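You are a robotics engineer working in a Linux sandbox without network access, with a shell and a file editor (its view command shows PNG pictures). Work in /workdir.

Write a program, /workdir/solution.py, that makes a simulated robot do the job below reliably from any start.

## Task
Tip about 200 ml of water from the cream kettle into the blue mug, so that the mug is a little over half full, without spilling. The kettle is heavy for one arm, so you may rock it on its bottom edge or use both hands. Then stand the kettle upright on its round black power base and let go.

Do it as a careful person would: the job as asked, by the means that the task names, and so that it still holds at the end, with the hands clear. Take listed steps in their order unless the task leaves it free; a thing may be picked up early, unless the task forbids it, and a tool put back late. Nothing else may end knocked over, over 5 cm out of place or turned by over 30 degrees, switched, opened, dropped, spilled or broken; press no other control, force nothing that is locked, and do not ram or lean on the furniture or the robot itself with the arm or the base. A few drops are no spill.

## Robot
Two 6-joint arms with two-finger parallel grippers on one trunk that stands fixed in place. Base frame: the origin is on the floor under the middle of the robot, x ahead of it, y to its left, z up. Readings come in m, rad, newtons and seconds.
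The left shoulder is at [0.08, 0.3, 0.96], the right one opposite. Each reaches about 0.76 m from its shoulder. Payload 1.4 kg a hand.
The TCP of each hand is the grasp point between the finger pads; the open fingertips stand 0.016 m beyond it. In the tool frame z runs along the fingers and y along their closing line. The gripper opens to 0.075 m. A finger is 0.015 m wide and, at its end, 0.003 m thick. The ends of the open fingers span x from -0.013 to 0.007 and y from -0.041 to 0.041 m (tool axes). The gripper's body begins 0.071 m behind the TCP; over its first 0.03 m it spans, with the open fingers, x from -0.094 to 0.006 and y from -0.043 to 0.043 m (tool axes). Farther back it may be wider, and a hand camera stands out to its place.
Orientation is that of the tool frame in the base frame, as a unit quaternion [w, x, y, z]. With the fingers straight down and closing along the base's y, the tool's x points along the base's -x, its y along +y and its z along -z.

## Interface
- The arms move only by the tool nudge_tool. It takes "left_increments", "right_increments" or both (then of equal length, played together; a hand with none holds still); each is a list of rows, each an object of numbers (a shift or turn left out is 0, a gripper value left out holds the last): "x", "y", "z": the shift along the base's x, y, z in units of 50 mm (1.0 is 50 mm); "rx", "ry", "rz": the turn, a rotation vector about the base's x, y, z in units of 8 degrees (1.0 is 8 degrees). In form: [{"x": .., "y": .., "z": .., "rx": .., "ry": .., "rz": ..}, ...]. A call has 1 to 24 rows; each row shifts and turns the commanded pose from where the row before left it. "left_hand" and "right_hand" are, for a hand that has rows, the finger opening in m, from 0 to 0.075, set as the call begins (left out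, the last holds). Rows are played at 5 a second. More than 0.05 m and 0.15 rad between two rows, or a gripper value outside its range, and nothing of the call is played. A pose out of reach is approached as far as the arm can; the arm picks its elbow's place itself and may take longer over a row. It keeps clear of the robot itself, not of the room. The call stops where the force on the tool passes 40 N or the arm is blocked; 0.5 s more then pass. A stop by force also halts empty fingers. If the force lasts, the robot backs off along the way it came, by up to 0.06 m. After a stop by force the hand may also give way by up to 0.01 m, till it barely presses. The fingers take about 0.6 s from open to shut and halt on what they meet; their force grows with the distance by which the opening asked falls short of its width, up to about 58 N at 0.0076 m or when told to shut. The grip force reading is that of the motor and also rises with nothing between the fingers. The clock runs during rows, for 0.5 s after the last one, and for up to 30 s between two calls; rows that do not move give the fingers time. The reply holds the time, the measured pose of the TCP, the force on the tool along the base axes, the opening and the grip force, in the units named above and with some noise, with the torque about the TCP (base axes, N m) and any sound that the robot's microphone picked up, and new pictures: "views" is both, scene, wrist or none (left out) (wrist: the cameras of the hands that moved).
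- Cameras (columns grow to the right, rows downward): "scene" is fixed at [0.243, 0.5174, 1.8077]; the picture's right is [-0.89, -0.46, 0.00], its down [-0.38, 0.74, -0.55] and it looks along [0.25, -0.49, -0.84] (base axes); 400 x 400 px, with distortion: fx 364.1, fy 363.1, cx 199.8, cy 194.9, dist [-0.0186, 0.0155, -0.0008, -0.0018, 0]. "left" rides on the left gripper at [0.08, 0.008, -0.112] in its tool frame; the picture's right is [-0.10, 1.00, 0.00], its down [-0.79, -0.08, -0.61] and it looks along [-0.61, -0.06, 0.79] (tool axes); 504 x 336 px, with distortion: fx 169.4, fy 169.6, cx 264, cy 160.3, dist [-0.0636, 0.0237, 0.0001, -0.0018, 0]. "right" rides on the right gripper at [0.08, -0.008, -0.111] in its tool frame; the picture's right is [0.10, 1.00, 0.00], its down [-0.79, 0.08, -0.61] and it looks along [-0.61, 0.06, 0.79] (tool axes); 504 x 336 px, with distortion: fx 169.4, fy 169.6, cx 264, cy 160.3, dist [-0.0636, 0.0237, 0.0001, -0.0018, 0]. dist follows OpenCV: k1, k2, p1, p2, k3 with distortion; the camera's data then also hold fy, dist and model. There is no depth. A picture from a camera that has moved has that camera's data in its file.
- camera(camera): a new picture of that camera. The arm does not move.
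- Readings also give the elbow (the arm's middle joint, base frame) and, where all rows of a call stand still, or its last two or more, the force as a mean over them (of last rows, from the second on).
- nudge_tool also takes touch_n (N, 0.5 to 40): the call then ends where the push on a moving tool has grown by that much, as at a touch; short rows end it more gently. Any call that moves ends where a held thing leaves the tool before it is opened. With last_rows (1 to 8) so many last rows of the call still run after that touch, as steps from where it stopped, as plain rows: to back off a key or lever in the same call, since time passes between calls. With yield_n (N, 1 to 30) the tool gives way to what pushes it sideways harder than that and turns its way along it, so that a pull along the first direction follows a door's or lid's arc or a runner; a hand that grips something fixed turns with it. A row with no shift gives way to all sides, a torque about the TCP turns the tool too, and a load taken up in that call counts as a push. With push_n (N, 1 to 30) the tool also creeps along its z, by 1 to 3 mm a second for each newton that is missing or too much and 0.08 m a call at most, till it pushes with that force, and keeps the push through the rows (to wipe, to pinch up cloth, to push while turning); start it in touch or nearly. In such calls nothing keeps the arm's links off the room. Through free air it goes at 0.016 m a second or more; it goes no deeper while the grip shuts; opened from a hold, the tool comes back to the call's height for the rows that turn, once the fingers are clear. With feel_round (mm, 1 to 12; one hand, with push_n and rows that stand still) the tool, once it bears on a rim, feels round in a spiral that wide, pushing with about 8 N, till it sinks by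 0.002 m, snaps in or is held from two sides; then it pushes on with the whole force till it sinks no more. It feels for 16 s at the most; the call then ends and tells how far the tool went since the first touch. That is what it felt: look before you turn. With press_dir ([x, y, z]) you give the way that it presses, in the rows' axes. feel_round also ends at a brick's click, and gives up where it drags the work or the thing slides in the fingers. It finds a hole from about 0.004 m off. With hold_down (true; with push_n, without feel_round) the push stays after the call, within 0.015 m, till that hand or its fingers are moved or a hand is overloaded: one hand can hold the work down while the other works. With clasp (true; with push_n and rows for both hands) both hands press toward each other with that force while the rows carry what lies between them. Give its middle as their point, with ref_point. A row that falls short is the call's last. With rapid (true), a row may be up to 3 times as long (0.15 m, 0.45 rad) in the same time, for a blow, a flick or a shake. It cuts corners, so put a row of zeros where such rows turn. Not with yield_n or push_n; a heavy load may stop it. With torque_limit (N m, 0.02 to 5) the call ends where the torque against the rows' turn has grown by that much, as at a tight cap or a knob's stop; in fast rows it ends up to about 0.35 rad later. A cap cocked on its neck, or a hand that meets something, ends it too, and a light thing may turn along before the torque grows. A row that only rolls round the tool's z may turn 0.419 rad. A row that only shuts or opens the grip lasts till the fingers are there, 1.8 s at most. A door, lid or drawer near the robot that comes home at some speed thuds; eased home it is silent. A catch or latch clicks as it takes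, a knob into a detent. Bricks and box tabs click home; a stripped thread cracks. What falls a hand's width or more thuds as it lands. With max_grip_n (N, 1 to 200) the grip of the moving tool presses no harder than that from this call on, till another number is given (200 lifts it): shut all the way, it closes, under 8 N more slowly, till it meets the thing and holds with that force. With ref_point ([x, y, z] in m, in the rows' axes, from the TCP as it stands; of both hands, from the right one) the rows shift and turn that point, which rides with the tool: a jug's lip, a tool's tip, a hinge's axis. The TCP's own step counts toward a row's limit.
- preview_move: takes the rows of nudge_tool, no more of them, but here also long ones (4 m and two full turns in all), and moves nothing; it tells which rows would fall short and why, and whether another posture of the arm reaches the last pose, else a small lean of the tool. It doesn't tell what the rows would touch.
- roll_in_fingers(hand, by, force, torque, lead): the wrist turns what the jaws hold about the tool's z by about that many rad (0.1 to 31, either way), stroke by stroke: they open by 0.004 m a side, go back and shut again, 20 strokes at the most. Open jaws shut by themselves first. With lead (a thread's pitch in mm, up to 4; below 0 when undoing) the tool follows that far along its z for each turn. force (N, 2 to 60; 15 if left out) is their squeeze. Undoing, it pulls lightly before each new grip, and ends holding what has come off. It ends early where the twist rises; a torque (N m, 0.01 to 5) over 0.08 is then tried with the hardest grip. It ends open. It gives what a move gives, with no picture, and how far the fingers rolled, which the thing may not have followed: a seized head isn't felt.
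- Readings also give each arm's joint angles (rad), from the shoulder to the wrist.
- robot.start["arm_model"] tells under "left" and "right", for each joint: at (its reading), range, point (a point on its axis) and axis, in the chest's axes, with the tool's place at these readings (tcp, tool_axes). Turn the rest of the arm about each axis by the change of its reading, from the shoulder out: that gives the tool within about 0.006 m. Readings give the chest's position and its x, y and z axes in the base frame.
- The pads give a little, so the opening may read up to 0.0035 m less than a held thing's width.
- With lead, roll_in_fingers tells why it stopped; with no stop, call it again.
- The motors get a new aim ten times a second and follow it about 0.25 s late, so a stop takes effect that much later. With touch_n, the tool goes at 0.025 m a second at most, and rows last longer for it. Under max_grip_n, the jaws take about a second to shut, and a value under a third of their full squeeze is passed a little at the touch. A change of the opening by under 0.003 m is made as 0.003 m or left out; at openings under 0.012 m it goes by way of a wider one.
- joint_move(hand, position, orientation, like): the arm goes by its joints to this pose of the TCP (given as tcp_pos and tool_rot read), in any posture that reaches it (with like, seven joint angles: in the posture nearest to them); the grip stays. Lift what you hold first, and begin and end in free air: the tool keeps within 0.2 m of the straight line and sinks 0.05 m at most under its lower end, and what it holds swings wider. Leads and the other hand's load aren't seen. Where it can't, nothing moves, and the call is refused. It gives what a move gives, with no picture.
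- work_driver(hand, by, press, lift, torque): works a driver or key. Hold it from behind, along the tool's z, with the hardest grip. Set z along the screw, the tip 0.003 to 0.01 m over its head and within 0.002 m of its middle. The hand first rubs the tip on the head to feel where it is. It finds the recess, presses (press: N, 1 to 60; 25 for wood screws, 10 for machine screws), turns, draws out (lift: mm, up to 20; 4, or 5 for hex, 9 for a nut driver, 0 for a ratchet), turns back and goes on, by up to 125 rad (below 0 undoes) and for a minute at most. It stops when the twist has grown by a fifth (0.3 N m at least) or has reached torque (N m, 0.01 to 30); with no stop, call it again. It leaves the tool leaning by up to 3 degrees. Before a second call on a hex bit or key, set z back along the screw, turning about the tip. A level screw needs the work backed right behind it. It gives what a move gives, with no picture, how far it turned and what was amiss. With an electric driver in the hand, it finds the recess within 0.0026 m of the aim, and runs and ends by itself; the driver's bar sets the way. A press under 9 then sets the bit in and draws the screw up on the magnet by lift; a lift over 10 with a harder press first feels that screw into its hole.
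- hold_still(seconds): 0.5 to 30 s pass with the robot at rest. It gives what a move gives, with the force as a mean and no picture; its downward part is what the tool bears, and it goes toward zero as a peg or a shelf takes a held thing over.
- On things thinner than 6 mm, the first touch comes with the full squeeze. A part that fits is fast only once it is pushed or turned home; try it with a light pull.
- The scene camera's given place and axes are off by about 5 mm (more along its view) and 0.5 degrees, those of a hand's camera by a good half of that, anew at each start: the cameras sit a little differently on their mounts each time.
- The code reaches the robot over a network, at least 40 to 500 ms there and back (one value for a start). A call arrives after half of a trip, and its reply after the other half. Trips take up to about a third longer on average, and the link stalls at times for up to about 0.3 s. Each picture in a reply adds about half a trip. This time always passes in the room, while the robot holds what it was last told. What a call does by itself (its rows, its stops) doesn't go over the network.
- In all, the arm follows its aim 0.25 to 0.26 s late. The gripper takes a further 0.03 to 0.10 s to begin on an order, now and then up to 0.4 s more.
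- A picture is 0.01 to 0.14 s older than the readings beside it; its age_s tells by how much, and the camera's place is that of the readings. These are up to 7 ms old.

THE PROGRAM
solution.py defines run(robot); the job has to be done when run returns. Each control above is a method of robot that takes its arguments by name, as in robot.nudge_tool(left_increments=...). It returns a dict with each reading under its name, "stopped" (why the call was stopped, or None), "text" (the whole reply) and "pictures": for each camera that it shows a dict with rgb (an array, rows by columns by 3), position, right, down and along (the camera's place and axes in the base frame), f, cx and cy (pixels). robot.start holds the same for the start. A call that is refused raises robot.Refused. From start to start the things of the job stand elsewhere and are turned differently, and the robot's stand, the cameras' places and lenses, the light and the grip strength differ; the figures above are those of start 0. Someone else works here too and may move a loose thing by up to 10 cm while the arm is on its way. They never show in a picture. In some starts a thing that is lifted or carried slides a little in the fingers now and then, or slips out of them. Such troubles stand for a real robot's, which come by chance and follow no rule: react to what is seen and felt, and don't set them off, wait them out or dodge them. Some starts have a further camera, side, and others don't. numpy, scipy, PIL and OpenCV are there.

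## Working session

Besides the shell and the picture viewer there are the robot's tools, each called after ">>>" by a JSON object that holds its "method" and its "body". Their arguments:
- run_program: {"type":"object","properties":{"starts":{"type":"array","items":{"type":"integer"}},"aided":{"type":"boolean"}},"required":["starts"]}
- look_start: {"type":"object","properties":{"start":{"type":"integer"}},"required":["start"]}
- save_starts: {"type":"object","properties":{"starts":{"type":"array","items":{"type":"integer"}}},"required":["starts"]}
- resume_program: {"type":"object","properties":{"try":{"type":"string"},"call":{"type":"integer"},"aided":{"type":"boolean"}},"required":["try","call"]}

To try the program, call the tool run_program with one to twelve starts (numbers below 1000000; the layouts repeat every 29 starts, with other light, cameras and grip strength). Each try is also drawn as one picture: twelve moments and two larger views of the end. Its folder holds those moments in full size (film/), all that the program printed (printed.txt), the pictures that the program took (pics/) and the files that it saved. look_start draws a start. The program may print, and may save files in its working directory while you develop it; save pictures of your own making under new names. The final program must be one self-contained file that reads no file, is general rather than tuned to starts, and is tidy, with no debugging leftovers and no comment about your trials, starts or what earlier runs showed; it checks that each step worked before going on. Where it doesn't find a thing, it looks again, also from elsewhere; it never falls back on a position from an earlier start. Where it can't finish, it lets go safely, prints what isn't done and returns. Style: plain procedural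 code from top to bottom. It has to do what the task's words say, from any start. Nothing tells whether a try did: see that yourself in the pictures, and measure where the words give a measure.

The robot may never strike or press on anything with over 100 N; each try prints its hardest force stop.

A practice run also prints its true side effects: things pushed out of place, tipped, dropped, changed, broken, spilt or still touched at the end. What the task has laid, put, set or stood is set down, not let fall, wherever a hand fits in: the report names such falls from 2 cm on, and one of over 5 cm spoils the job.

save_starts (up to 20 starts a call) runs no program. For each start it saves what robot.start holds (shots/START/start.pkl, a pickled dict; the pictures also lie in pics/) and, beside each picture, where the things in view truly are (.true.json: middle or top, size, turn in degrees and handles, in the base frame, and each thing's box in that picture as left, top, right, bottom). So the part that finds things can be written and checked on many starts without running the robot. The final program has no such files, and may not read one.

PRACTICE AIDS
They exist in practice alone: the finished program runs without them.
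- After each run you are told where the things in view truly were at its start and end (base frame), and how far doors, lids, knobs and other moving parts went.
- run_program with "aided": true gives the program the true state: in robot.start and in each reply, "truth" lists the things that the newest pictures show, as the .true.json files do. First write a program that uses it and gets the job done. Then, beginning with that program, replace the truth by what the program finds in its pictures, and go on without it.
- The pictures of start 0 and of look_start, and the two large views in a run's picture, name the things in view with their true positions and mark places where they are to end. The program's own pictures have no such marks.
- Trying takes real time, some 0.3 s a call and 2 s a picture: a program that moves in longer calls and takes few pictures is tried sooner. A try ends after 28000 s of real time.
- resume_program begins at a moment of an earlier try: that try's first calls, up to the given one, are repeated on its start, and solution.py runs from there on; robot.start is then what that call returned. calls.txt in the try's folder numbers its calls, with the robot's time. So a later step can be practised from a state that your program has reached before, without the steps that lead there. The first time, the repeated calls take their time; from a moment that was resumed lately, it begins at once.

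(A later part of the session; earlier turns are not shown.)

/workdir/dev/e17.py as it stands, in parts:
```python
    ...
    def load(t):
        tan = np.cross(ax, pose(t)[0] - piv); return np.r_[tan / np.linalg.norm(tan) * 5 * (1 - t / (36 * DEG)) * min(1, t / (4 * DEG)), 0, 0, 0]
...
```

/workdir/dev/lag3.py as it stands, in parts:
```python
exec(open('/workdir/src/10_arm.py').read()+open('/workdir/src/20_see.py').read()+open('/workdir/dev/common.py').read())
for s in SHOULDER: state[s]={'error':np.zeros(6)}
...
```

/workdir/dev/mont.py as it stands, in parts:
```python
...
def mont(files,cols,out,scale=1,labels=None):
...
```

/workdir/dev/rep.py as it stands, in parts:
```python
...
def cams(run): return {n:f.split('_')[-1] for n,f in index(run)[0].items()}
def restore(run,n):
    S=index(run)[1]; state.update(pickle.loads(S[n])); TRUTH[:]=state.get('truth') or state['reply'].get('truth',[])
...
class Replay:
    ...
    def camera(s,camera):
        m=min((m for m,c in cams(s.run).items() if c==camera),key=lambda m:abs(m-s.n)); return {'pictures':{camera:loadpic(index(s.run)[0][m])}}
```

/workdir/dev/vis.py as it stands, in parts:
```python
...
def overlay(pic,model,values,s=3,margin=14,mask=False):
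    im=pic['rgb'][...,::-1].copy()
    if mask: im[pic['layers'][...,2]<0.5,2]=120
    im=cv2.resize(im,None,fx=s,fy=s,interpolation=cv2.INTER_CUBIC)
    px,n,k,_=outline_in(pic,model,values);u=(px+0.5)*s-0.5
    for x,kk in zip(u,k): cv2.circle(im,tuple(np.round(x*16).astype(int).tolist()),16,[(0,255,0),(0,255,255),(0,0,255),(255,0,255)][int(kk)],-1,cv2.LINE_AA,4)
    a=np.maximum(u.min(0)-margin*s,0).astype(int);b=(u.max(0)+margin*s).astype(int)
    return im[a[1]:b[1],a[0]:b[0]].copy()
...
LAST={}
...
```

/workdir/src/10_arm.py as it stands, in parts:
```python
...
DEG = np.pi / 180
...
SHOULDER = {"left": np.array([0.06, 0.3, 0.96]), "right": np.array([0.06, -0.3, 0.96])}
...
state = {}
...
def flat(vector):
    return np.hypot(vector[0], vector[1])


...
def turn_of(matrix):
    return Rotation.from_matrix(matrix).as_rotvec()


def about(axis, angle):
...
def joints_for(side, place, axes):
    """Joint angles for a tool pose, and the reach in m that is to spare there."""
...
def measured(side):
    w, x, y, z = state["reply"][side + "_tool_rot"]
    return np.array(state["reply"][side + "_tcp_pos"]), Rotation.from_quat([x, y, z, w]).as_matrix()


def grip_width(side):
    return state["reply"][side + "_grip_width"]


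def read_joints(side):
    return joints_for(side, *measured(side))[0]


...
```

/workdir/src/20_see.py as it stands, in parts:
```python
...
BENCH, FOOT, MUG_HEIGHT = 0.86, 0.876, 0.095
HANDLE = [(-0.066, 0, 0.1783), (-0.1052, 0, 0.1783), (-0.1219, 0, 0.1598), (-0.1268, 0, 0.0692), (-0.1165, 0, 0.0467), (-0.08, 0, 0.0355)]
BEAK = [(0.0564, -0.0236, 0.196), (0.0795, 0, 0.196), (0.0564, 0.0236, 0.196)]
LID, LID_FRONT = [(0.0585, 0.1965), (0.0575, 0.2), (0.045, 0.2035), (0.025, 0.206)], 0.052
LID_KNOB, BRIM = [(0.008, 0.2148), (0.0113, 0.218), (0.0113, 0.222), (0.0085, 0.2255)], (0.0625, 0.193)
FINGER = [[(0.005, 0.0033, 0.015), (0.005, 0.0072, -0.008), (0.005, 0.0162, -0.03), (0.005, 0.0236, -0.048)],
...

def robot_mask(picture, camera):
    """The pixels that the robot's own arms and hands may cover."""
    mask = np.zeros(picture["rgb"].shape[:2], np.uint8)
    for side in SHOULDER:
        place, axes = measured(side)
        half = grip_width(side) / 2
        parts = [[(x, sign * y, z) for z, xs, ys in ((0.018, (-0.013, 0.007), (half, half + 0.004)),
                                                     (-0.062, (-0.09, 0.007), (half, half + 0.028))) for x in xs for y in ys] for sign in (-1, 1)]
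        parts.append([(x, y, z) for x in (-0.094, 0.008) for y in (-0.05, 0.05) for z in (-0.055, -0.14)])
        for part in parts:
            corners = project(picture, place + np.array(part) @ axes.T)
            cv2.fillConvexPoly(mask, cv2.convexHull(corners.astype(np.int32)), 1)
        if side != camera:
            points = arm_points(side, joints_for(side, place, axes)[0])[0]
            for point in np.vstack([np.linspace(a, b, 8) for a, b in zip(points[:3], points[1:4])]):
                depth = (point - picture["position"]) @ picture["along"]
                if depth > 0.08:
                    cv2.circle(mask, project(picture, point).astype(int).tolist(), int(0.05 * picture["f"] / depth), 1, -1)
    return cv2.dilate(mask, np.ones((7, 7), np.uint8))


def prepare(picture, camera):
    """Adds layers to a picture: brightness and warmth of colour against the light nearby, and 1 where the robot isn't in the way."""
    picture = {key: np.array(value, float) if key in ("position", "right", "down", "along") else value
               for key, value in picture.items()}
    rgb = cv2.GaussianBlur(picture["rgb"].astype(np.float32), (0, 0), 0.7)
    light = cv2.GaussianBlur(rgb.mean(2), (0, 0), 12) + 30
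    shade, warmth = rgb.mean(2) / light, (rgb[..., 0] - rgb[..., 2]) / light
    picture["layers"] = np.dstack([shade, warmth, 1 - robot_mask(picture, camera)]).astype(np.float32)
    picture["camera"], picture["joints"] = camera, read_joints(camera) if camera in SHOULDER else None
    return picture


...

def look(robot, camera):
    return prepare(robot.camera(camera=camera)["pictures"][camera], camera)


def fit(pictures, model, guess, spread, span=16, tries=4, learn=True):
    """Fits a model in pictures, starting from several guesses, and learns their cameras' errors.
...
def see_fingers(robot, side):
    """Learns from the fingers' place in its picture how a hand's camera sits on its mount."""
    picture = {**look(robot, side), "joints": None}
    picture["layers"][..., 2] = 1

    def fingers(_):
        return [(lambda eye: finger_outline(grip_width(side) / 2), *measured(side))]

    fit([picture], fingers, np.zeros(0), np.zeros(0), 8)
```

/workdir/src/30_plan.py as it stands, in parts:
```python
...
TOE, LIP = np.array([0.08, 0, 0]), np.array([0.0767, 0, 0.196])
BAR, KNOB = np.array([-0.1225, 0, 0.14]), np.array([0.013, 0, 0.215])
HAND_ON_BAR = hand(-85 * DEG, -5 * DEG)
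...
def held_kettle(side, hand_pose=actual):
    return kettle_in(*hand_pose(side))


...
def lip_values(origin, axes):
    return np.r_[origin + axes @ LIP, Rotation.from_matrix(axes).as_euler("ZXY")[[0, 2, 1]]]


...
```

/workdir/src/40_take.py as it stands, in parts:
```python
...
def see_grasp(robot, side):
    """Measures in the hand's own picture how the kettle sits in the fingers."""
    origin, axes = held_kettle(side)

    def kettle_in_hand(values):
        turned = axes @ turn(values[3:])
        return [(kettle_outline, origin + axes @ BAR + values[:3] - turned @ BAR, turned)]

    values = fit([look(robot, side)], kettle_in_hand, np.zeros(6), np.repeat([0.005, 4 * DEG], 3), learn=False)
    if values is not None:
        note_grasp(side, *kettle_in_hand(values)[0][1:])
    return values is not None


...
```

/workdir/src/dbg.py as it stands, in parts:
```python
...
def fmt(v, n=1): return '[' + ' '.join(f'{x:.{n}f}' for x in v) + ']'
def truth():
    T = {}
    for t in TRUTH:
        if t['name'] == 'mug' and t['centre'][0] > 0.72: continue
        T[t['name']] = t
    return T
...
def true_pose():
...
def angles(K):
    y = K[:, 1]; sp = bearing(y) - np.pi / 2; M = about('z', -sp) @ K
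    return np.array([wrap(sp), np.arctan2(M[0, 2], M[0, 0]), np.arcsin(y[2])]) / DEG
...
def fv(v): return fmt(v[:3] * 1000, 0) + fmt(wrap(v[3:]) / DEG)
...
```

View /workdir/view/a.png

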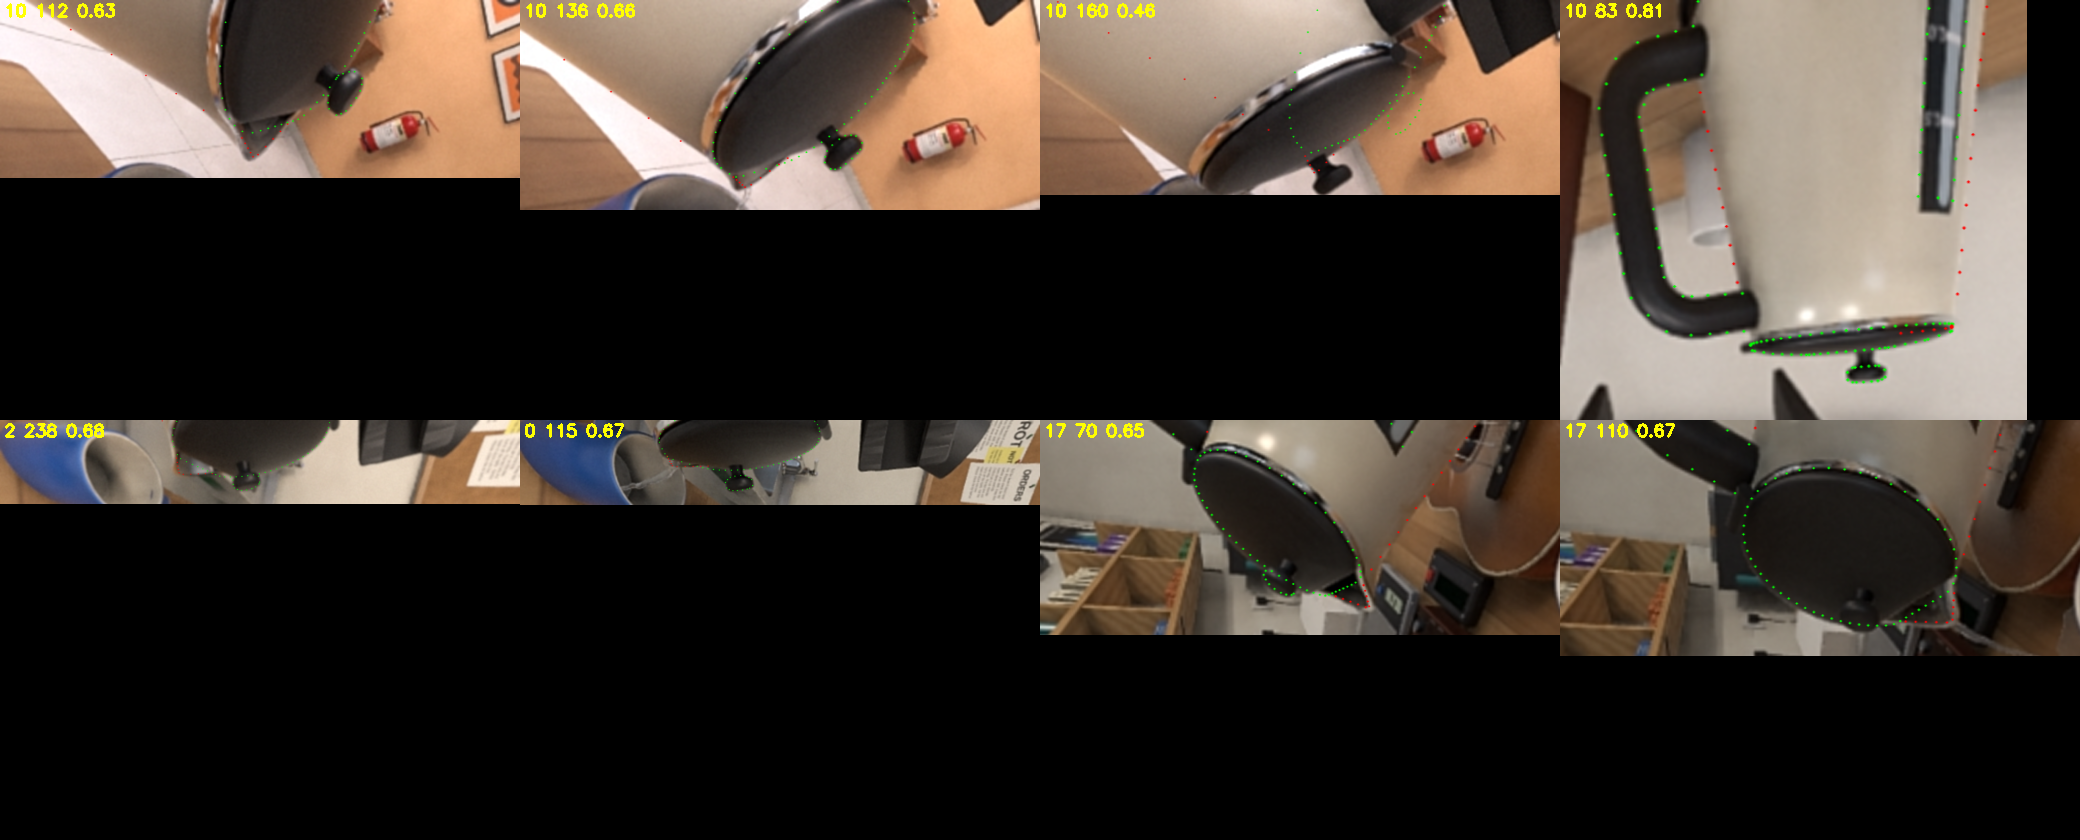

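```bash
cd /workdir; python - <<'E'
p='src/20_see.py'; s=open(p).read()
s=s.replace('[(0.0585, 0.1965), (0.0575, 0.2), (0.045, 0.2035), (0.025, 0.206)], 0.052','[(0.059, 0.1963), (0.0582, 0.2), (0.045, 0.2034), (0.025, 0.2057)], 0.045')
s=s.replace('[(0.008, 0.2148), (0.0113, 0.218), (0.0113, 0.222), (0.0085, 0.2255)]','[(0.008, 0.2164), (0.0113, 0.219), (0.0113, 0.2236), (0.0085, 0.2255)]')
s=s.replace('BEAK = [(0.0564, -0.0236, 0.196), (0.0795, 0, 0.196), (0.0564, 0.0236, 0.196)]','BEAK = [(0.0574, -0.0236, 0.196), (0.079, 0, 0.196), (0.0574, 0.0236, 0.196)]')
s=s.replace('''def robot_mask(picture, camera):
    """The pixels that the robot's own arms and hands may cover."""''','''def robot_mask(picture, camera, sides):
    """The pixels that these arms and hands may cover."""''')
s=s.replace('''    for side in SHOULDER:
        place, axes = measured(side)
        half''','''    for side in sides:
        place, axes = measured(side)
        half''')
s=s.replace('def prepare(picture, camera):','def prepare(picture, camera, sides=SHOULDER):').replace('robot_mask(picture, camera)]','robot_mask(picture, camera, sides)]')
s=s.replace('''def look(robot, camera):
    return prepare(robot.camera(camera=camera)["pictures"][camera], camera)''','''def look(robot, camera, sides=SHOULDER):
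    return prepare(robot.camera(camera=camera)["pictures"][camera], camera, sides)''')
s=s.replace('''    picture = {**look(robot, side), "joints": None}
    picture["layers"][..., 2] = 1
''','''    picture = {**look(robot, side, ()), "joints": None}
''')
open(p,'w').write(s)
p='src/40_take.py'; s=open(p).read()
s=s.replace('''fit([look(robot, side)], kettle_in_hand, np.zeros(6), np.repeat([0.005, 4 * DEG], 3), learn=False)''','''fit([look(robot, side, [side])], kettle_in_hand, np.zeros(6), [0.002, 0.007, 0.007, 0.3, 0.04, 0.3], 8, 24, learn=False)''')
open(p,'w').write(s)
E
cat > dev/t8.py <<'E'
exec(open('/workdir/dev/rep.py').read())
import time
ims=[];names=[]
for run,ns in (('059_start0',(67,74,131)),('059_start2',(87,143,189,196,258)),('059_start10',(89,96,165)),('059_start17',(52,59,135))):
  for n in ns:
    side=cams(run)[n]; R=Replay(run,n); t=time.time(); h0=held_kettle(side); ok=see_grasp(R,side); a=LAST['fit']; h=held_kettle(side); tp=true_pose()
    g=state['grasp']; print(run,n,ok,a[4],a[5],f'{time.time()-t:.1f}s grasp',fmt((g[0]-BAR)*1000,0),fmt(turn_of(g[1]@HAND_ON_BAR.T)/DEG),'true-held',*( (fv(lip_values(*tp)-lip_values(*h0)),'->',fv(lip_values(*tp)-lip_values(*h))) if tp else ()))
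    im=overlay(a[0][0],a[1],a[2],2,mask=True); ims.append(cv2.resize(im,None,fx=.6,fy=.6,interpolation=cv2.INTER_AREA));names.append(f'{run[9:]} {n}')
mont(ims[1:13],4,'/workdir/view/a.png',1,names[1:13])
E
python dev/t8.py
```

```text
059_start0 67 True [0.7017] [0.37] 3.0s grasp [1 -1 -0] [0.1 2.7 1.0] true-held [-6 4 0][0.4 -0.2 0.1] -> [-7 6 -1][0.9 0.2 0.8]
059_start0 74 True [0.621] [0.3838] 2.1s grasp [0 2 -5] [0.4 3.4 -0.4] true-held [-4 3 -6][0.3 0.1 1.6] -> [-8 2 -11][-1.0 0.8 1.1]
059_start0 131 True [0.598] [0.3737] 1.6s grasp [-0 0 -5] [0.8 3.8 0.2] true-held [-7 -0 -9][-1.4 0.1 2.4] -> [-8 1 -10][-0.8 0.4 1.7]
059_start2 87 True [0.6702] [0.3711] 1.4s grasp [3 -2 -1] [0.2 3.1 0.1] true-held [11 -3 0][-0.4 -0.1 0.2] -> [15 -6 -0][-0.9 0.4 -0.1]
059_start2 143 True [0.5827] [0.3838] 1.4s grasp [2 2 -1] [-0.3 3.1 -1.0] true-held [10 -4 -0][-0.8 -0.0 0.2] -> [13 -6 1][-2.0 0.1 -0.8]
059_start2 189 True [0.5875] [0.3673] 1.4s grasp [2 3 -0] [0.3 3.1 -2.2] true-held [8 -5 1][-0.2 -0.7 0.2] -> [15 -8 0][-2.5 0.2 0.0]
059_start2 196 True [0.704] [0.3854] 1.5s grasp [1 5 -8] [-10.1 2.9 0.5] true-held [-5 -20 -12][-11.0 3.4 4.1] -> [1 4 -13][-2.1 2.2 -2.9]
059_start2 258 True [0.6278] [0.3542] 1.5s grasp [1 2 0] [-7.5 4.2 0.6] true-held [-1 -15 -12][-9.5 2.7 5.5] -> [4 3 -12][-2.2 2.9 0.7]
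059_start10 89 True [0.7372] [0.3542] 1.4s grasp [1 1 0] [-3.7 2.8 1.5] true-held [-3 -1 1][-0.2 -0.6 0.7] -> [-8 5 2][0.7 -0.5 -2.5]
059_start10 96 True [0.6025] [0.3402] 1.7s grasp [2 -1 0] [-6.5 3.5 0.8] true-held [-6 -2 -6][-2.5 0.2 4.7] -> [-7 2 -6][1.0 -0.0 0.7]
059_start10 165 True [0.6677] [0.3368] 2.0s grasp [1 -6 -1] [-9.4 2.1 3.5] true-held [-6 -2 -5][-1.1 -0.3 2.9] -> [-5 7 -1][4.5 -1.6 0.4]
059_start17 52 True [0.7845] [0.3608] 0.4s grasp [1 -2 -5] [-1.4 3.4 0.2] true-held [-2 -8 0][-0.2 -0.1 0.2] -> [-1 -7 -5][-0.4 1.0 -1.5]
059_start17 59 False [0.3796] [0.3723] 1.4s grasp [1 -4 -5] [1.0 3.9 -0.3] true-held [77 -97 -34][-35.0 8.8 -1.3] -> [77 -97 -34][-35.0 8.8 -1.3]
059_start17 135 False [0.4094] [0.3505] 1.4s grasp [1 -4 -5] [1.0 3.9 -0.3] true-held [56 -66 -37][-23.0 7.8 2.9] -> [56 -66 -37][-23.0 7.8 2.9]
```

View /workdir/view/a.png

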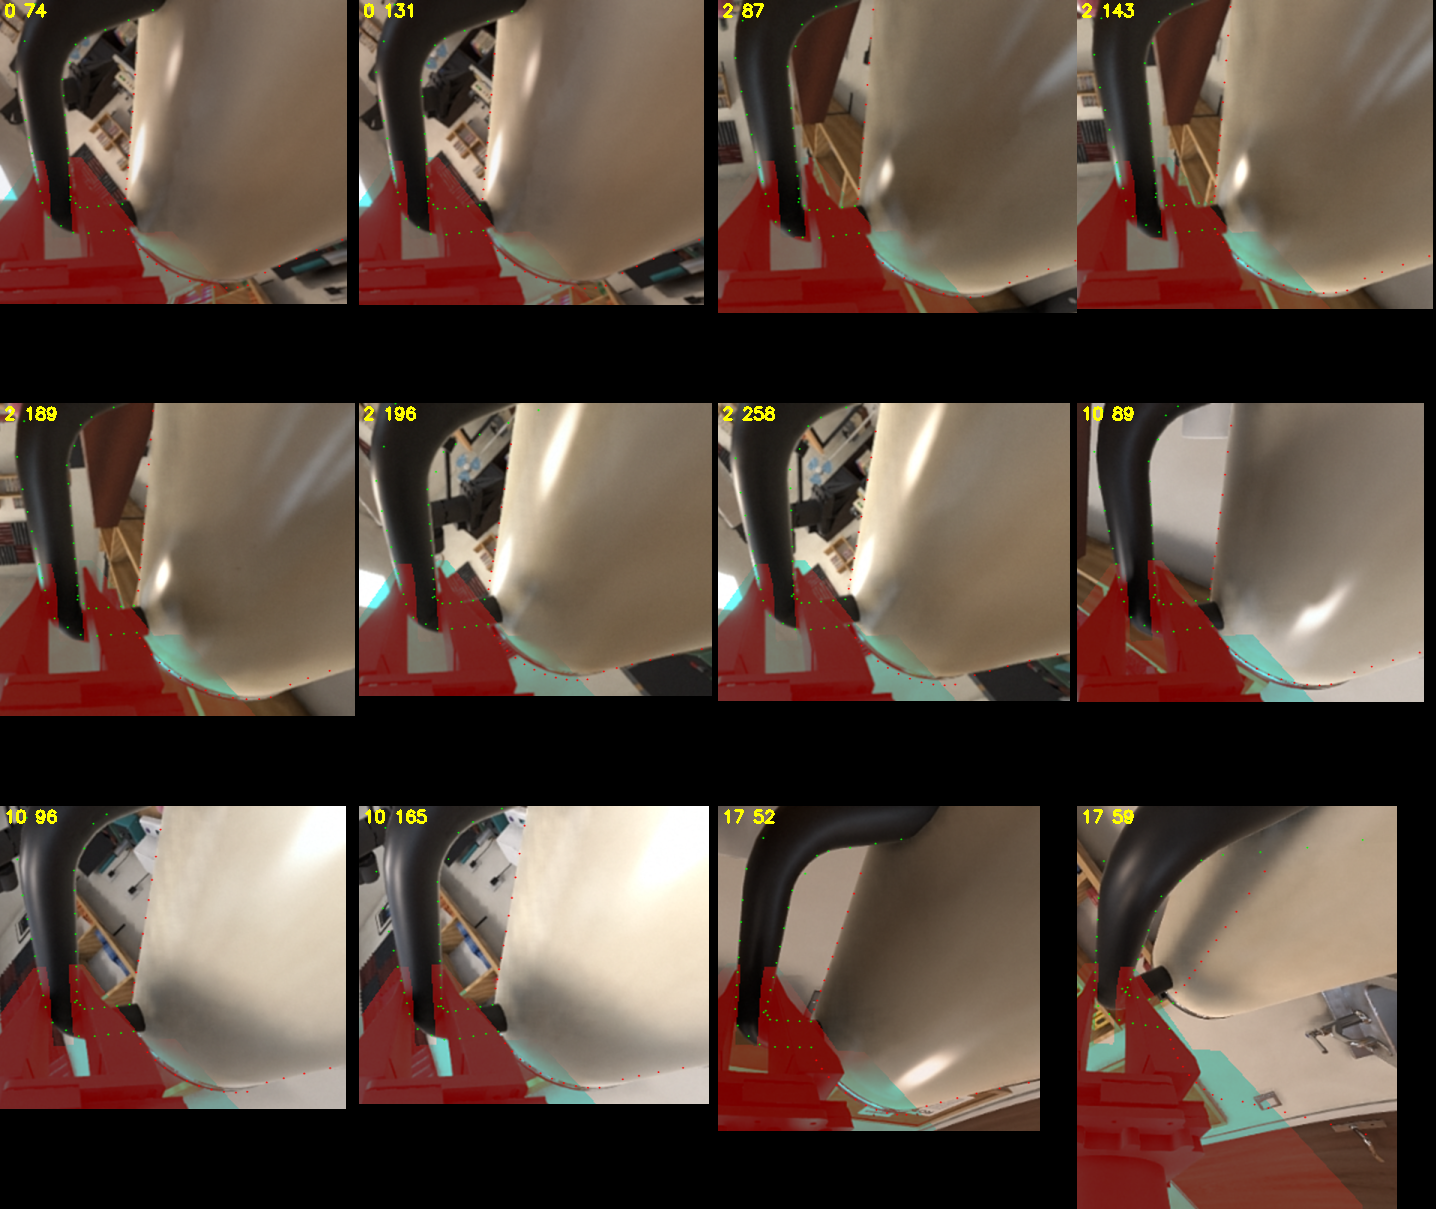

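```bash
cd /workdir; cat > dev/t4.py <<'E'
exec(open('/workdir/dev/rep.py').read())
run=sys.argv[1]; side=sys.argv[2]; last=None
for k in range(int(sys.argv[3]),int(sys.argv[4])+1):
    restore(run,k); r=state['reply']
    if r['clock']==last: continue
    last=r['clock']; tp=true_pose() if TRUTH else None; q=read_joints(side); told=joints_for(side,*state[side]['told'])[0]
    print(k,r['clock'],'q',fmt(q/DEG),'told-q',fmt((told-q)/DEG),'lag',fmt((state[side]['told'][0]-measured(side)[0])*1000,0),'F',fmt(r[side+'_force'],0),'M',fmt(r[side+'_moment']),f"w{grip_width(side)*1000:.1f}",(r['stopped'] or '')[:45])
    if tp and 'kettle base' in truth(): print('      true',fmt(angles(tp[1])),'toe',fmt((tp[0]+tp[1]@TOE-np.r_[truth()['kettle base']['centre'][:2],FOOT])@about('z',angles(tp[1])[0]*DEG)*1000,0),'held',fmt(angles(held_kettle(side)[1])),'base',truth()['kettle base']['centre'][:2])
E
python dev/t4.py 059_start2 left 86 101; python dev/t4.py 059_start2 left 142 147;python dev/t4.py 059_start2 left 188 194; python dev/t4.py 059_start0 left 66 72
```

```text
86 190.8 q [-22.3 46.4 79.1 -44.8 -17.3 -2.8] told-q [-0.3 1.0 -0.8 -0.7 -0.4 2.1] lag [1 -4 -2] F [-5 2 1] M [-0.4 0.2 0.1] w25.9 
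      true [45.3 -0.1 0.2] toe [76 -2 0] held [46.3 2.6 0.4] base [0.771, 0.089]
88 193.7 q [-19.0 47.9 68.1 -32.3 -20.3 -12.2] told-q [1.2 -1.1 -2.8 -7.0 1.4 1.0] lag [8 18 65] F [-10 1 -6] M [-0.3 -0.0 0.1] w24.6 
      true [44.6 6.6 1.3] toe [83 -5 -2] held [46.1 9.6 1.4] base [0.771, 0.088]
89 199.2 q [-12.8 34.8 83.6 -34.2 -50.4 -21.7] told-q [-0.2 -4.0 -2.1 -6.8 -1.3 -2.9] lag [-15 -2 74] F [-1 1 -2] M [0.1 -0.2 0.3] w24.8 stopped in row 22 (left hand): the arm was bl
      true [17.5 14.9 3.5] toe [-5 2 -2] held [21.8 18.8 1.2] base [0.771, 0.088]
90 201.4 q [-12.8 34.8 83.6 -34.3 -50.4 -21.7] told-q [0.0 0.0 -0.1 0.1 -0.0 -0.0] lag [0 0 0] F [-1 0 -2] M [-0.0 -0.3 0.2] w24.8 
      true [17.3 14.7 3.5] toe [-5 1 -2] held [21.8 18.8 1.2] base [0.771, 0.088]
91 206.8 q [-17.3 45.3 69.3 -32.9 -28.5 -13.9] told-q [1.1 1.8 -5.2 -5.2 4.2 2.3] lag [22 20 43] F [-13 3 -6] M [-0.2 0.0 0.1] w24.3 
      true [34.8 11.1 4.7] toe [62 -10 -0] held [39.6 9.9 -0.3] base [0.771, 0.088]
92 207.9 q [-17.3 46.4 68.5 -32.5 -28.0 -13.7] told-q [1.1 0.8 -4.4 -5.6 3.8 2.1] lag [18 20 51] F [-10 2 -4] M [0.0 0.1 0.0] w23.8 
      true [34.9 9.1 4.6] toe [73 -12 0] held [40.0 10.2 0.3] base [0.771, 0.088]
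93 211.0 q [-20.2 45.6 79.0 -44.0 -25.7 -5.4] told-q [-0.0 0.7 -0.9 -0.2 1.4 1.8] lag [6 3 1] F [3 0 -0] M [-0.1 -0.2 0.3] w23.2 
      true [40.8 -0.2 0.1] toe [81 -5 0] held [40.0 1.2 -0.4] base [0.775, 0.077]
97 214.6 q [-16.6 46.9 68.4 -33.1 -28.4 -13.6] told-q [1.0 0.2 -4.3 -5.0 3.0 1.0] lag [14 17 53] F [-9 2 -4] M [0.1 -0.2 0.1] w23.2 
      true [40.3 8.8 0.4] toe [84 -4 -2] held [40.4 10.0 0.1] base [0.775, 0.077]
98 218.6 q [-16.9 44.2 73.6 -35.6 -29.6 -12.6] told-q [1.6 -0.8 -4.5 -6.3 3.9 -0.0] lag [16 25 71] F [-0 -1 -1] M [0.2 -0.3 0.2] w23.0 stopped in row 14 (left hand): the arm was bl
      true [39.2 8.4 2.5] toe [72 9 -1] held [38.9 9.0 0.4] base [0.775, 0.077]
99 220.8 q [-17.0 44.2 73.8 -35.7 -29.5 -12.6] told-q [0.0 0.0 -0.1 0.2 -0.1 -0.0] lag [0 0 0] F [0 -1 -0] M [0.1 -0.3 0.1] w23.0 
      true [39.2 8.4 2.5] toe [72 9 -1] held [38.9 8.9 0.3] base [0.775, 0.077]
100 223.8 q [-20.2 45.4 80.1 -45.3 -25.1 -5.4] told-q [0.2 -0.8 1.1 -0.3 0.7 1.7] lag [1 6 2] F [6 -1 2] M [0.0 -0.1 -0.1] w23.0 
      true [42.5 0.0 0.2] toe [82 0 -0] held [40.5 0.9 -0.9] base [0.775, 0.077]
142 302.6 q [-21.2 47.7 76.2 -43.1 -22.0 -3.6] told-q [-0.5 1.3 -1.0 -1.1 0.2 2.5] lag [2 -5 -3] F [-5 3 -0] M [-0.3 0.2 0.0] w25.9 
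      true [41.6 -0.0 0.2] toe [83 -2 -0] held [42.7 -0.5 -0.3] base [0.775, 0.077]
144 305.9 q [-18.6 49.5 66.5 -32.7 -25.4 -12.6] told-q [1.5 -1.3 -2.8 -7.7 2.8 1.1] lag [12 24 70] F [1 -2 0] M [0.1 -0.3 0.3] w24.6 stopped in row 8 (left hand): the arm was blo
      true [39.8 5.5 2.6] toe [85 -1 -1] held [41.1 10.3 2.2] base [0.775, 0.077]
145 308.0 q [-18.6 49.4 66.6 -32.6 -25.4 -12.4] told-q [0.0 0.0 -0.1 -0.0 -0.0 -0.2] lag [0 0 0] F [0 -2 -0] M [0.1 -0.3 0.3] w24.6 
      true [39.7 5.4 2.8] toe [85 -1 -1] held [41.1 10.1 2.3] base [0.775, 0.077]
146 313.6 q [-17.9 47.5 68.7 -34.0 -27.8 -13.6] told-q [1.6 0.8 -5.8 -5.5 2.8 1.0] lag [19 23 60] F [-17 5 -6] M [-0.1 0.0 0.3] w23.8 
      true [37.4 8.7 3.2] toe [72 4 -1] held [39.3 10.6 1.3] base [0.775, 0.077]
147 314.6 q [-17.7 48.4 67.4 -33.8 -27.8 -14.1] told-q [1.4 -0.2 -4.4 -5.7 2.7 1.4] lag [15 21 61] F [-11 1 -4] M [-0.1 -0.1 0.2] w23.8 
      true [37.5 8.7 2.9] toe [77 1 -1] held [39.5 11.0 1.1] base [0.775, 0.077]
188 397.5 q [-20.5 48.2 75.6 -43.4 -25.1 -3.3] told-q [-0.3 1.2 -1.1 -0.6 0.3 1.9] lag [3 -3 -2] F [-6 3 0] M [-0.3 0.1 0.1] w25.9 
      true [40.0 -0.7 0.2] toe [85 -4 1] held [40.3 -0.5 0.6] base [0.775, 0.076]
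190 400.4 q [-17.1 50.7 62.6 -29.9 -29.4 -13.2] told-q [1.1 -0.8 -3.4 -6.5 2.4 1.1] lag [11 18 63] F [-11 0 -6] M [-0.2 -0.1 0.0] w24.8 
      true [40.3 6.8 1.4] toe [85 -3 -1] held [39.8 9.8 1.3] base [0.778, 0.077]
191 405.5 q [-13.1 37.0 79.5 -33.2 -52.5 -24.3] told-q [-0.2 -4.0 -1.6 -6.7 -0.2 -1.2] lag [-12 -1 70] F [8 -2 -7] M [-0.0 -0.1 0.1] w24.6 
      true [20.7 17.7 2.3] toe [-15 20 -2] held [20.2 20.2 0.8] base [0.778, 0.077]
193 410.8 q [-5.7 -1.1 72.9 11.4 -71.0 -37.9] told-q [-0.1 -4.8 -3.0 -12.7 0.9 1.3] lag [-38 4 66] F [3 -1 -13] M [-0.2 0.5 0.1] w23.0 
      true [4.2 36.0 4.3] toe [-298 71 213] held [8.8 33.4 -0.0] base [0.778, 0.077]
66 154.8 q [-15.7 46.5 82.4 -44.4 -20.3 -4.3] told-q [-0.1 0.5 -0.4 0.3 -0.4 2.4] lag [1 -1 -4] F [-6 2 2] M [-0.5 0.1 -0.1] w22.9 
      true [47.5 -0.2 0.1] toe [74 -1 0] held [47.7 2.3 -0.5] base [0.772, 0.161]
68 157.9 q [-12.5 46.9 73.7 -34.4 -22.2 -12.2] told-q [1.0 -1.2 -2.6 -5.8 1.8 -0.0] lag [9 16 59] F [-10 0 -4] M [-0.0 -0.1 -0.1] w22.9 
      true [47.3 7.6 0.8] toe [78 -0 -1] held [47.4 8.0 0.3] base [0.772, 0.161]
69 163.0 q [-7.7 33.3 88.9 -35.4 -47.4 -24.2] told-q [0.0 -3.7 -1.9 -6.0 -1.1 -1.6] lag [-9 -1 68] F [3 -1 -7] M [-0.0 -0.2 0.1] w22.9 
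      true [27.1 18.8 1.0] toe [-27 18 -2] held [26.4 19.1 0.4] base [0.772, 0.161]
71 168.5 q [-0.6 -0.7 75.4 13.2 -66.6 -38.1] told-q [0.4 -4.3 -4.6 -12.5 -0.1 1.6] lag [-37 3 76] F [0 -1 -16] M [-0.2 0.6 0.0] w22.9 
      true [14.0 33.9 0.5] toe [-273 66 213] held [13.8 33.6 -0.1] base [0.772, 0.161]
```

```bash
cd /workdir; cat > dev/t9.py <<'E'
exec(open('/workdir/dev/rep.py').read())
rows=[]
for d in sorted(glob.glob('/workdir/runs/0[3-9]*/states.pkl')):
    run=d.split('/')[-2]
    try: S=pickle.load(open(d,'rb'))
    except Exception: continue
    prev={}
    for k in sorted(S):
        try: state.update(pickle.loads(S[k]))
        except Exception: continue
        r=state['reply']
        for side in ('left','right'):
            if side+'_tcp_pos' not in r or 'told' not in state.get(side,{}): continue
            p,R=measured(side); tp,tR=state[side]['told']; lag=tp-p; ang=turn_of(tR@R.T); a=prev.get(side)
            if a and a[0]!=r['clock'] and np.linalg.norm(tp-a[3])>1e-6 and np.linalg.norm(lag)>0.066 and (not r['stopped'] or 'blocked' in r['stopped']):
                rows.append((bool(r['stopped']),np.linalg.norm(lag),f"{run} {k} lag{np.linalg.norm(a[1])*1000:.0f}>{np.linalg.norm(lag)*1000:.0f} ang{np.linalg.norm(a[2])/DEG:.0f}>{np.linalg.norm(ang)/DEG:.1f} cmd{np.linalg.norm(tp-a[3])*1000:.0f} mv{np.linalg.norm(p-a[4])*1000:.0f} F{fmt(r[side+'_force'],0)} z{p[2]:.2f} r{flat(p-SHOULDER[side]):.2f} {(r['stopped'] or '')[11:18]}"))
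            prev[side]=(r['clock'],lag,ang,tp,p)
rows.sort(key=lambda x:(x[0],-x[1]))
ok=[r for r in rows if not r[0]]; print(len(ok)); 
for r in [x for x in ok if float(x[2].split(' r')[-1][:4])>0.55][:22]+[x for x in ok if float(x[2].split(' r')[-1][:4])<=0.55][:6]: print(r[2])
print()
for r in rows:
    if r[0]: print(r[2])
E
python dev/t9.py
```

```text
81
030_start3 52 lag211>357 ang43>78.4 cmd153 mv3 F[1 -0 -0] z1.05 r0.57 
030_start9 46 lag218>238 ang94>92.8 cmd35 mv9 F[-6 10 20] z0.87 r0.56 
030_start9 44 lag40>219 ang4>93.9 cmd255 mv8 F[-8 5 21] z0.88 r0.56 
030_start3 50 lag114>213 ang147>44.2 cmd363 mv39 F[-2 -0 -1] z1.06 r0.57 
034_start6 56 lag113>119 ang23>23.0 cmd20 mv25 F[-18 -4 -17] z1.19 r0.60 
034_start6 55 lag109>113 ang23>22.8 cmd20 mv23 F[-16 -3 -17] z1.19 r0.58 
030_start1 22 lag7>102 ang3>14.5 cmd19 mv84 F[-17 10 3] z1.18 r0.72 
039_start1 72 lag44>99 ang6>14.0 cmd13 mv44 F[-11 2 3] z1.22 r0.71 
030_start1 14 lag38>93 ang8>13.9 cmd31 mv49 F[-13 0 4] z1.17 r0.70 
030_start1 17 lag33>83 ang6>13.4 cmd21 mv48 F[0 -2 7] z1.16 r0.71 
039_start1 94 lag18>82 ang2>12.2 cmd11 mv69 F[-13 4 -1] z1.20 r0.72 
046_start10 77 lag7>76 ang2>12.1 cmd106 mv29 F[-6 1 -5] z1.03 r0.72 
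047_start10 77 lag7>76 ang2>11.9 cmd106 mv29 F[-10 3 -5] z1.03 r0.72 
048_start10 77 lag7>76 ang2>11.7 cmd109 mv32 F[-9 2 -6] z1.03 r0.72 
030_start1 19 lag43>73 ang7>11.2 cmd23 mv33 F[-14 1 4] z1.15 r0.72 
030_start1 7 lag6>73 ang1>10.4 cmd88 mv93 F[-8 3 2] z1.18 r0.72 
059_start10 91 lag66>72 ang10>10.6 cmd128 mv110 F[7 -1 -8] z1.07 r0.62 
054_start10 77 lag7>71 ang2>11.1 cmd106 mv33 F[-10 2 -5] z1.03 r0.72 
059_start2 191 lag66>71 ang12>11.4 cmd120 mv97 F[8 -2 -7] z1.09 r0.61 
053_start10 77 lag7>70 ang2>11.0 cmd108 mv37 F[-10 2 -5] z1.04 r0.72 
056_start10 90 lag8>70 ang2>11.1 cmd108 mv36 F[-11 2 -6] z1.04 r0.72 
055_start10 77 lag7>70 ang2>10.7 cmd108 mv37 F[-12 3 -6] z1.04 r0.72 
030_start3 46 lag324>337 ang153>143.0 cmd14 mv10 F[-5 12 26] z0.86 r0.55 
055_start10 87 lag1>142 ang0>28.2 cmd560 mv446 F[-10 -3 -8] z1.11 r0.53 
035_start6 30 lag203>118 ang23>24.4 cmd161 mv21 F[16 1 -12] z1.20 r0.53 
034_start6 54 lag107>109 ang23>22.8 cmd20 mv22 F[-20 -4 -17] z1.19 r0.55 
034_start6 53 lag102>107 ang22>22.5 cmd20 mv23 F[-13 -2 -16] z1.20 r0.53 
034_start6 52 lag100>102 ang23>22.5 cmd20 mv21 F[-11 -3 -16] z1.20 r0.51 

046_start10 78 lag76>545 ang12>45.7 cmd521 mv5 F[-11 4 -2] z1.03 r0.72 row 6 (
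048_start10 78 lag76>506 ang12>37.7 cmd476 mv7 F[-11 4 -2] z1.03 r0.72 row 10 
054_start10 81 lag62>482 ang8>43.2 cmd449 mv18 F[-15 6 -3] z1.08 r0.69 row 9 (
030_start3 45 lag89>324 ang10>152.6 cmd411 mv6 F[-0 0 2] z0.87 r0.55 row 14 
035_start6 31 lag118>213 ang24>46.1 cmd6 mv95 F[4 -1 -10] z1.11 r0.55 row 2 (
032_start6 27 lag32>211 ang3>49.2 cmd363 mv265 F[1 -2 -11] z1.10 r0.45 row 20 
031_start6 28 lag0>173 ang0>35.4 cmd368 mv282 F[1 -0 -11] z1.13 r0.45 row 10 
056_start2 93 lag52>156 ang6>40.2 cmd308 mv210 F[2 0 -12] z1.22 r0.44 row 22 
052_start10 76 lag76>81 ang12>15.1 cmd4 mv6 F[-14 4 -2] z1.03 r0.72 row 11 
059_start2 98 lag57>77 ang10>12.8 cmd21 mv15 F[-0 -1 -1] z1.07 r0.67 row 14 
059_start2 89 lag68>76 ang12>10.9 cmd121 mv99 F[-1 1 -2] z1.09 r0.60 row 22 
059_start2 144 lag6>75 ang3>13.1 cmd101 mv26 F[1 -2 0] z1.06 r0.70 row 8 (
059_start2 277 lag48>70 ang8>9.7 cmd20 mv12 F[-2 -0 -2] z1.07 r0.68 row 14 
030_start9 49 lag241>68 ang95>39.3 cmd314 mv21 F[-6 -1 1] z0.85 r0.56 row 6 (
```

```bash
cd /workdir; python - <<'E'
exec(open('/workdir/dev/rep.py').read())
for run,k in (('059_start2',89),('059_start2',144),('059_start2',277),('059_start2',191)):
    restore(run,k); print(k,repr(state['reply']['text'][:620]) if k in(89,191) else state['reply']['stopped'])
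E
python dev/t4.py 059_start2 left 263 280; python dev/t4.py 052_start10 left 74 76;  python dev/t4.py 059_start10 left 88 94; grep -l "blocked" runs/*/printed.txt | tr '\n' ' '
```

```text
89 'clock: 199.2\nleft_tcp_pos: [0.6002, 0.0349, 1.09]\nleft_tool_rot: [0.557, 0.268, 0.629, -0.472]\nleft_force: [-0.6, 0.6, -1.8]\nleft_moment: [0.07, -0.24, 0.32]\nleft_grip_width: 0.0248\nleft_gripper_force: 53.6\nleft_joint angles: [0.225, 0.607, 0.0, 1.459, -0.6, 0.693, 0.38]\nleft_elbow: [0.226, 0.2621, 1.177]\nright_tcp_pos: [0.2873, -0.4563, 1.1275]\nright_tool_rot: [0.346, 0.277, 0.89, -0.106]\nright_force: [0.2, 0.1, -0.3]\nright_moment: [0.02, -0.03, -0.01]\nright_grip_width: 0.0\nright_gripper_force: 41.3\nright_joint angles: [-0.604, -0.354, 0.0, 1.639, 1.117, 1.569, 0.002]\nright_elbow: [0.0012, -0.2589, 1.208]\nleft j'
144 stopped in row 8 (left hand): the arm was blocked; the commanded pose is now the measured one
277 stopped in row 14 (left hand): the arm was blocked; the commanded pose is now the measured one
191 'clock: 405.5\nleft_tcp_pos: [0.6015, 0.0269, 1.0941]\nleft_tool_rot: [0.54, 0.271, 0.625, -0.493]\nleft_force: [7.7, -2.5, -7.4]\nleft_moment: [-0.04, -0.06, 0.13]\nleft_grip_width: 0.0246\nleft_gripper_force: 54.0\nleft_joint angles: [0.229, 0.646, 0.0, 1.388, -0.579, 0.654, 0.424]\nleft_elbow: [0.2341, 0.2589, 1.1711]\nright_tcp_pos: [0.2849, -0.4556, 1.1325]\nright_tool_rot: [0.352, 0.28, 0.887, -0.098]\nright_force: [1.4, -0.7, 0.5]\nright_moment: [0.02, -0.03, 0.01]\nright_grip_width: 0.0\nright_gripper_force: 41.6\nright_joint angles: [-0.627, -0.361, 0.0, 1.625, 1.127, 1.538, -0.002]\nright_elbow: [0.0008, -0.257, 1.2067]'
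263 486.2 q [-10.9 48.0 58.3 -24.6 -55.8 -26.0] told-q [-0.2 -0.9 -2.4 -7.7 1.2 1.1] lag [1 -0 48] F [-10 2 -6] M [0.0 0.3 0.2] w23.0 
      true [9.3 24.1 7.6] toe [5 2 -1] held [19.1 20.5 -0.0] base [0.778, 0.077]
265 491.9 q [-17.1 51.1 60.7 -31.5 -28.2 -13.8] told-q [0.5 -0.7 -2.1 -4.4 2.4 1.5] lag [7 12 44] F [-11 2 -5] M [-0.3 -0.1 -0.1] w23.0 
      true [32.7 11.5 8.2] toe [79 -1 2] held [41.0 8.7 -1.4] base [0.778, 0.077]
266 495.0 q [-19.9 48.7 73.0 -42.5 -26.0 -4.9] told-q [-0.5 -0.3 0.4 0.9 0.6 0.8] lag [-2 -3 -3] F [4 -1 -1] M [-0.4 -0.2 0.2] w23.0 
      true [34.5 1.3 6.0] toe [83 -4 5] held [40.8 -0.5 -1.7] base [0.782, 0.076]
270 498.4 q [-16.5 50.6 60.9 -29.4 -28.1 -13.3] told-q [0.6 -0.2 -2.3 -5.1 1.2 -0.1] lag [6 9 42] F [-9 1 -4] M [0.0 -0.1 0.1] w23.0 
      true [34.1 10.8 4.7] toe [83 -3 -1] held [41.6 9.1 0.1] base [0.782, 0.076]
271 501.8 q [-16.3 48.0 67.5 -35.6 -28.9 -13.4] told-q [0.4 -2.6 -1.7 -3.5 1.9 0.0] lag [-0 11 58] F [7 -3 -6] M [-0.1 -0.2 0.1] w23.0 
      true [34.0 9.9 3.8] toe [81 2 -1] held [41.0 8.1 -1.6] base [0.781, 0.076]
272 504.9 q [-19.6 46.8 77.7 -44.7 -25.7 -4.6] told-q [-0.7 -1.0 0.6 0.8 0.2 0.5] lag [-6 -6 4] F [6 -0 -2] M [-0.3 -0.2 0.2] w23.0 
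      true [36.7 -0.1 0.8] toe [85 -5 1] held [41.4 -0.5 -1.2] base [0.782, 0.077]
276 508.3 q [-16.2 47.8 66.8 -32.0 -28.6 -12.5] told-q [0.4 -0.6 -2.5 -5.2 1.6 -0.9] lag [5 7 47] F [-4 -1 -4] M [0.1 -0.1 -0.0] w23.0 
      true [35.7 9.1 0.5] toe [84 -4 -2] held [41.5 8.6 0.6] base [0.782, 0.077]
277 512.3 q [-16.6 46.3 71.3 -35.2 -28.8 -10.7] told-q [0.3 -2.6 -2.2 -5.4 2.5 -2.6] lag [0 8 70] F [-2 -0 -2] M [0.1 -0.5 0.1] w23.0 stopped in row 14 (left hand): the arm was bl
      true [35.3 7.0 1.3] toe [82 2 -1] held [41.0 6.7 0.7] base [0.782, 0.077]
278 514.4 q [-16.6 46.3 71.3 -35.2 -28.8 -10.7] told-q [0.0 -0.0 -0.0 0.0 0.0 0.0] lag [0 0 0] F [-1 0 -1] M [0.1 -0.5 -0.1] w23.0 
      true [35.3 7.0 1.3] toe [82 2 -1] held [41.0 6.7 0.7] base [0.782, 0.077]
279 517.5 q [-20.1 46.0 79.5 -45.2 -24.4 -5.0] told-q [-0.5 -1.6 1.6 0.1 -0.8 0.9] lag [-9 -5 5] F [10 -2 2] M [0.2 -0.1 -0.2] w23.0 
      true [38.3 -0.1 -0.3] toe [82 -3 0] held [42.2 0.2 -0.9] base [0.782, 0.077]
88 204.4 q [-26.5 53.9 67.9 -36.7 -18.3 -4.0] told-q [-0.2 0.9 -0.9 0.6 -0.5 2.5] lag [1 -3 -5] F [-6 3 1] M [-0.6 0.2 0.0] w23.7 
      true [41.4 -0.6 0.7] toe [75 -1 2] held [42.3 2.6 -0.6] base [0.76, 0.018]
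90 207.2 q [-23.6 55.2 58.8 -27.8 -19.4 -12.8] told-q [1.2 -1.3 -2.8 -5.8 1.5 -0.2] lag [11 17 63] F [-11 2 -5] M [-0.1 -0.1 0.0] w23.2 
      true [41.3 7.1 0.8] toe [78 -2 -1] held [42.0 8.0 0.6] base [0.76, 0.018]
91 212.3 q [-17.1 39.8 78.4 -31.9 -51.4 -25.7] told-q [-0.0 -3.7 -2.6 -5.7 -1.0 -1.8] lag [-9 0 72] F [7 -1 -8] M [0.1 -0.1 0.0] w23.2 
      true [15.4 18.7 1.3] toe [-26 14 -3] held [15.7 19.0 0.5] base [0.76, 0.018]
93 217.6 q [-9.9 -0.5 75.1 13.0 -70.6 -40.3] told-q [0.3 -4.5 -4.5 -11.8 0.0 1.5] lag [-36 8 70] F [1 -1 -15] M [-0.1 0.7 0.0] w23.0 
      true [1.2 35.6 4.6] toe [-307 78 212] held [3.1 34.0 0.0] base [0.76, 0.018]
runs/005_start23/printed.txt runs/006_start23/printed.txt runs/007_start23/printed.txt runs/008_start23/printed.txt runs/009_start23/printed.txt runs/024_start6/printed.txt runs/025_start6/printed.txt runs/026_start6/printed.txt runs/027_start6/printed.txt runs/028_start6/printed.txt runs/030_start1/printed.txt runs/030_start3/printed.txt runs/030_start9/printed.txt runs/031_start6/printed.txt runs/032_start6/printed.txt runs/035_start6/printed.txt runs/046_start10/printed.txt runs/048_start10/printed.txt runs/052_start10/printed.txt runs/054_start10/printed.txt runs/056_start2/printed.txt runs/059_start2/printed.txt Traceback (most recent call last):
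  File "/workdir/dev/t4.py", line 4, in <module>
    restore(run,k); r=state['reply']
    ~~~~~~~^^^^^^^
  File "<string>", line 17, in restore
KeyError: 74
```

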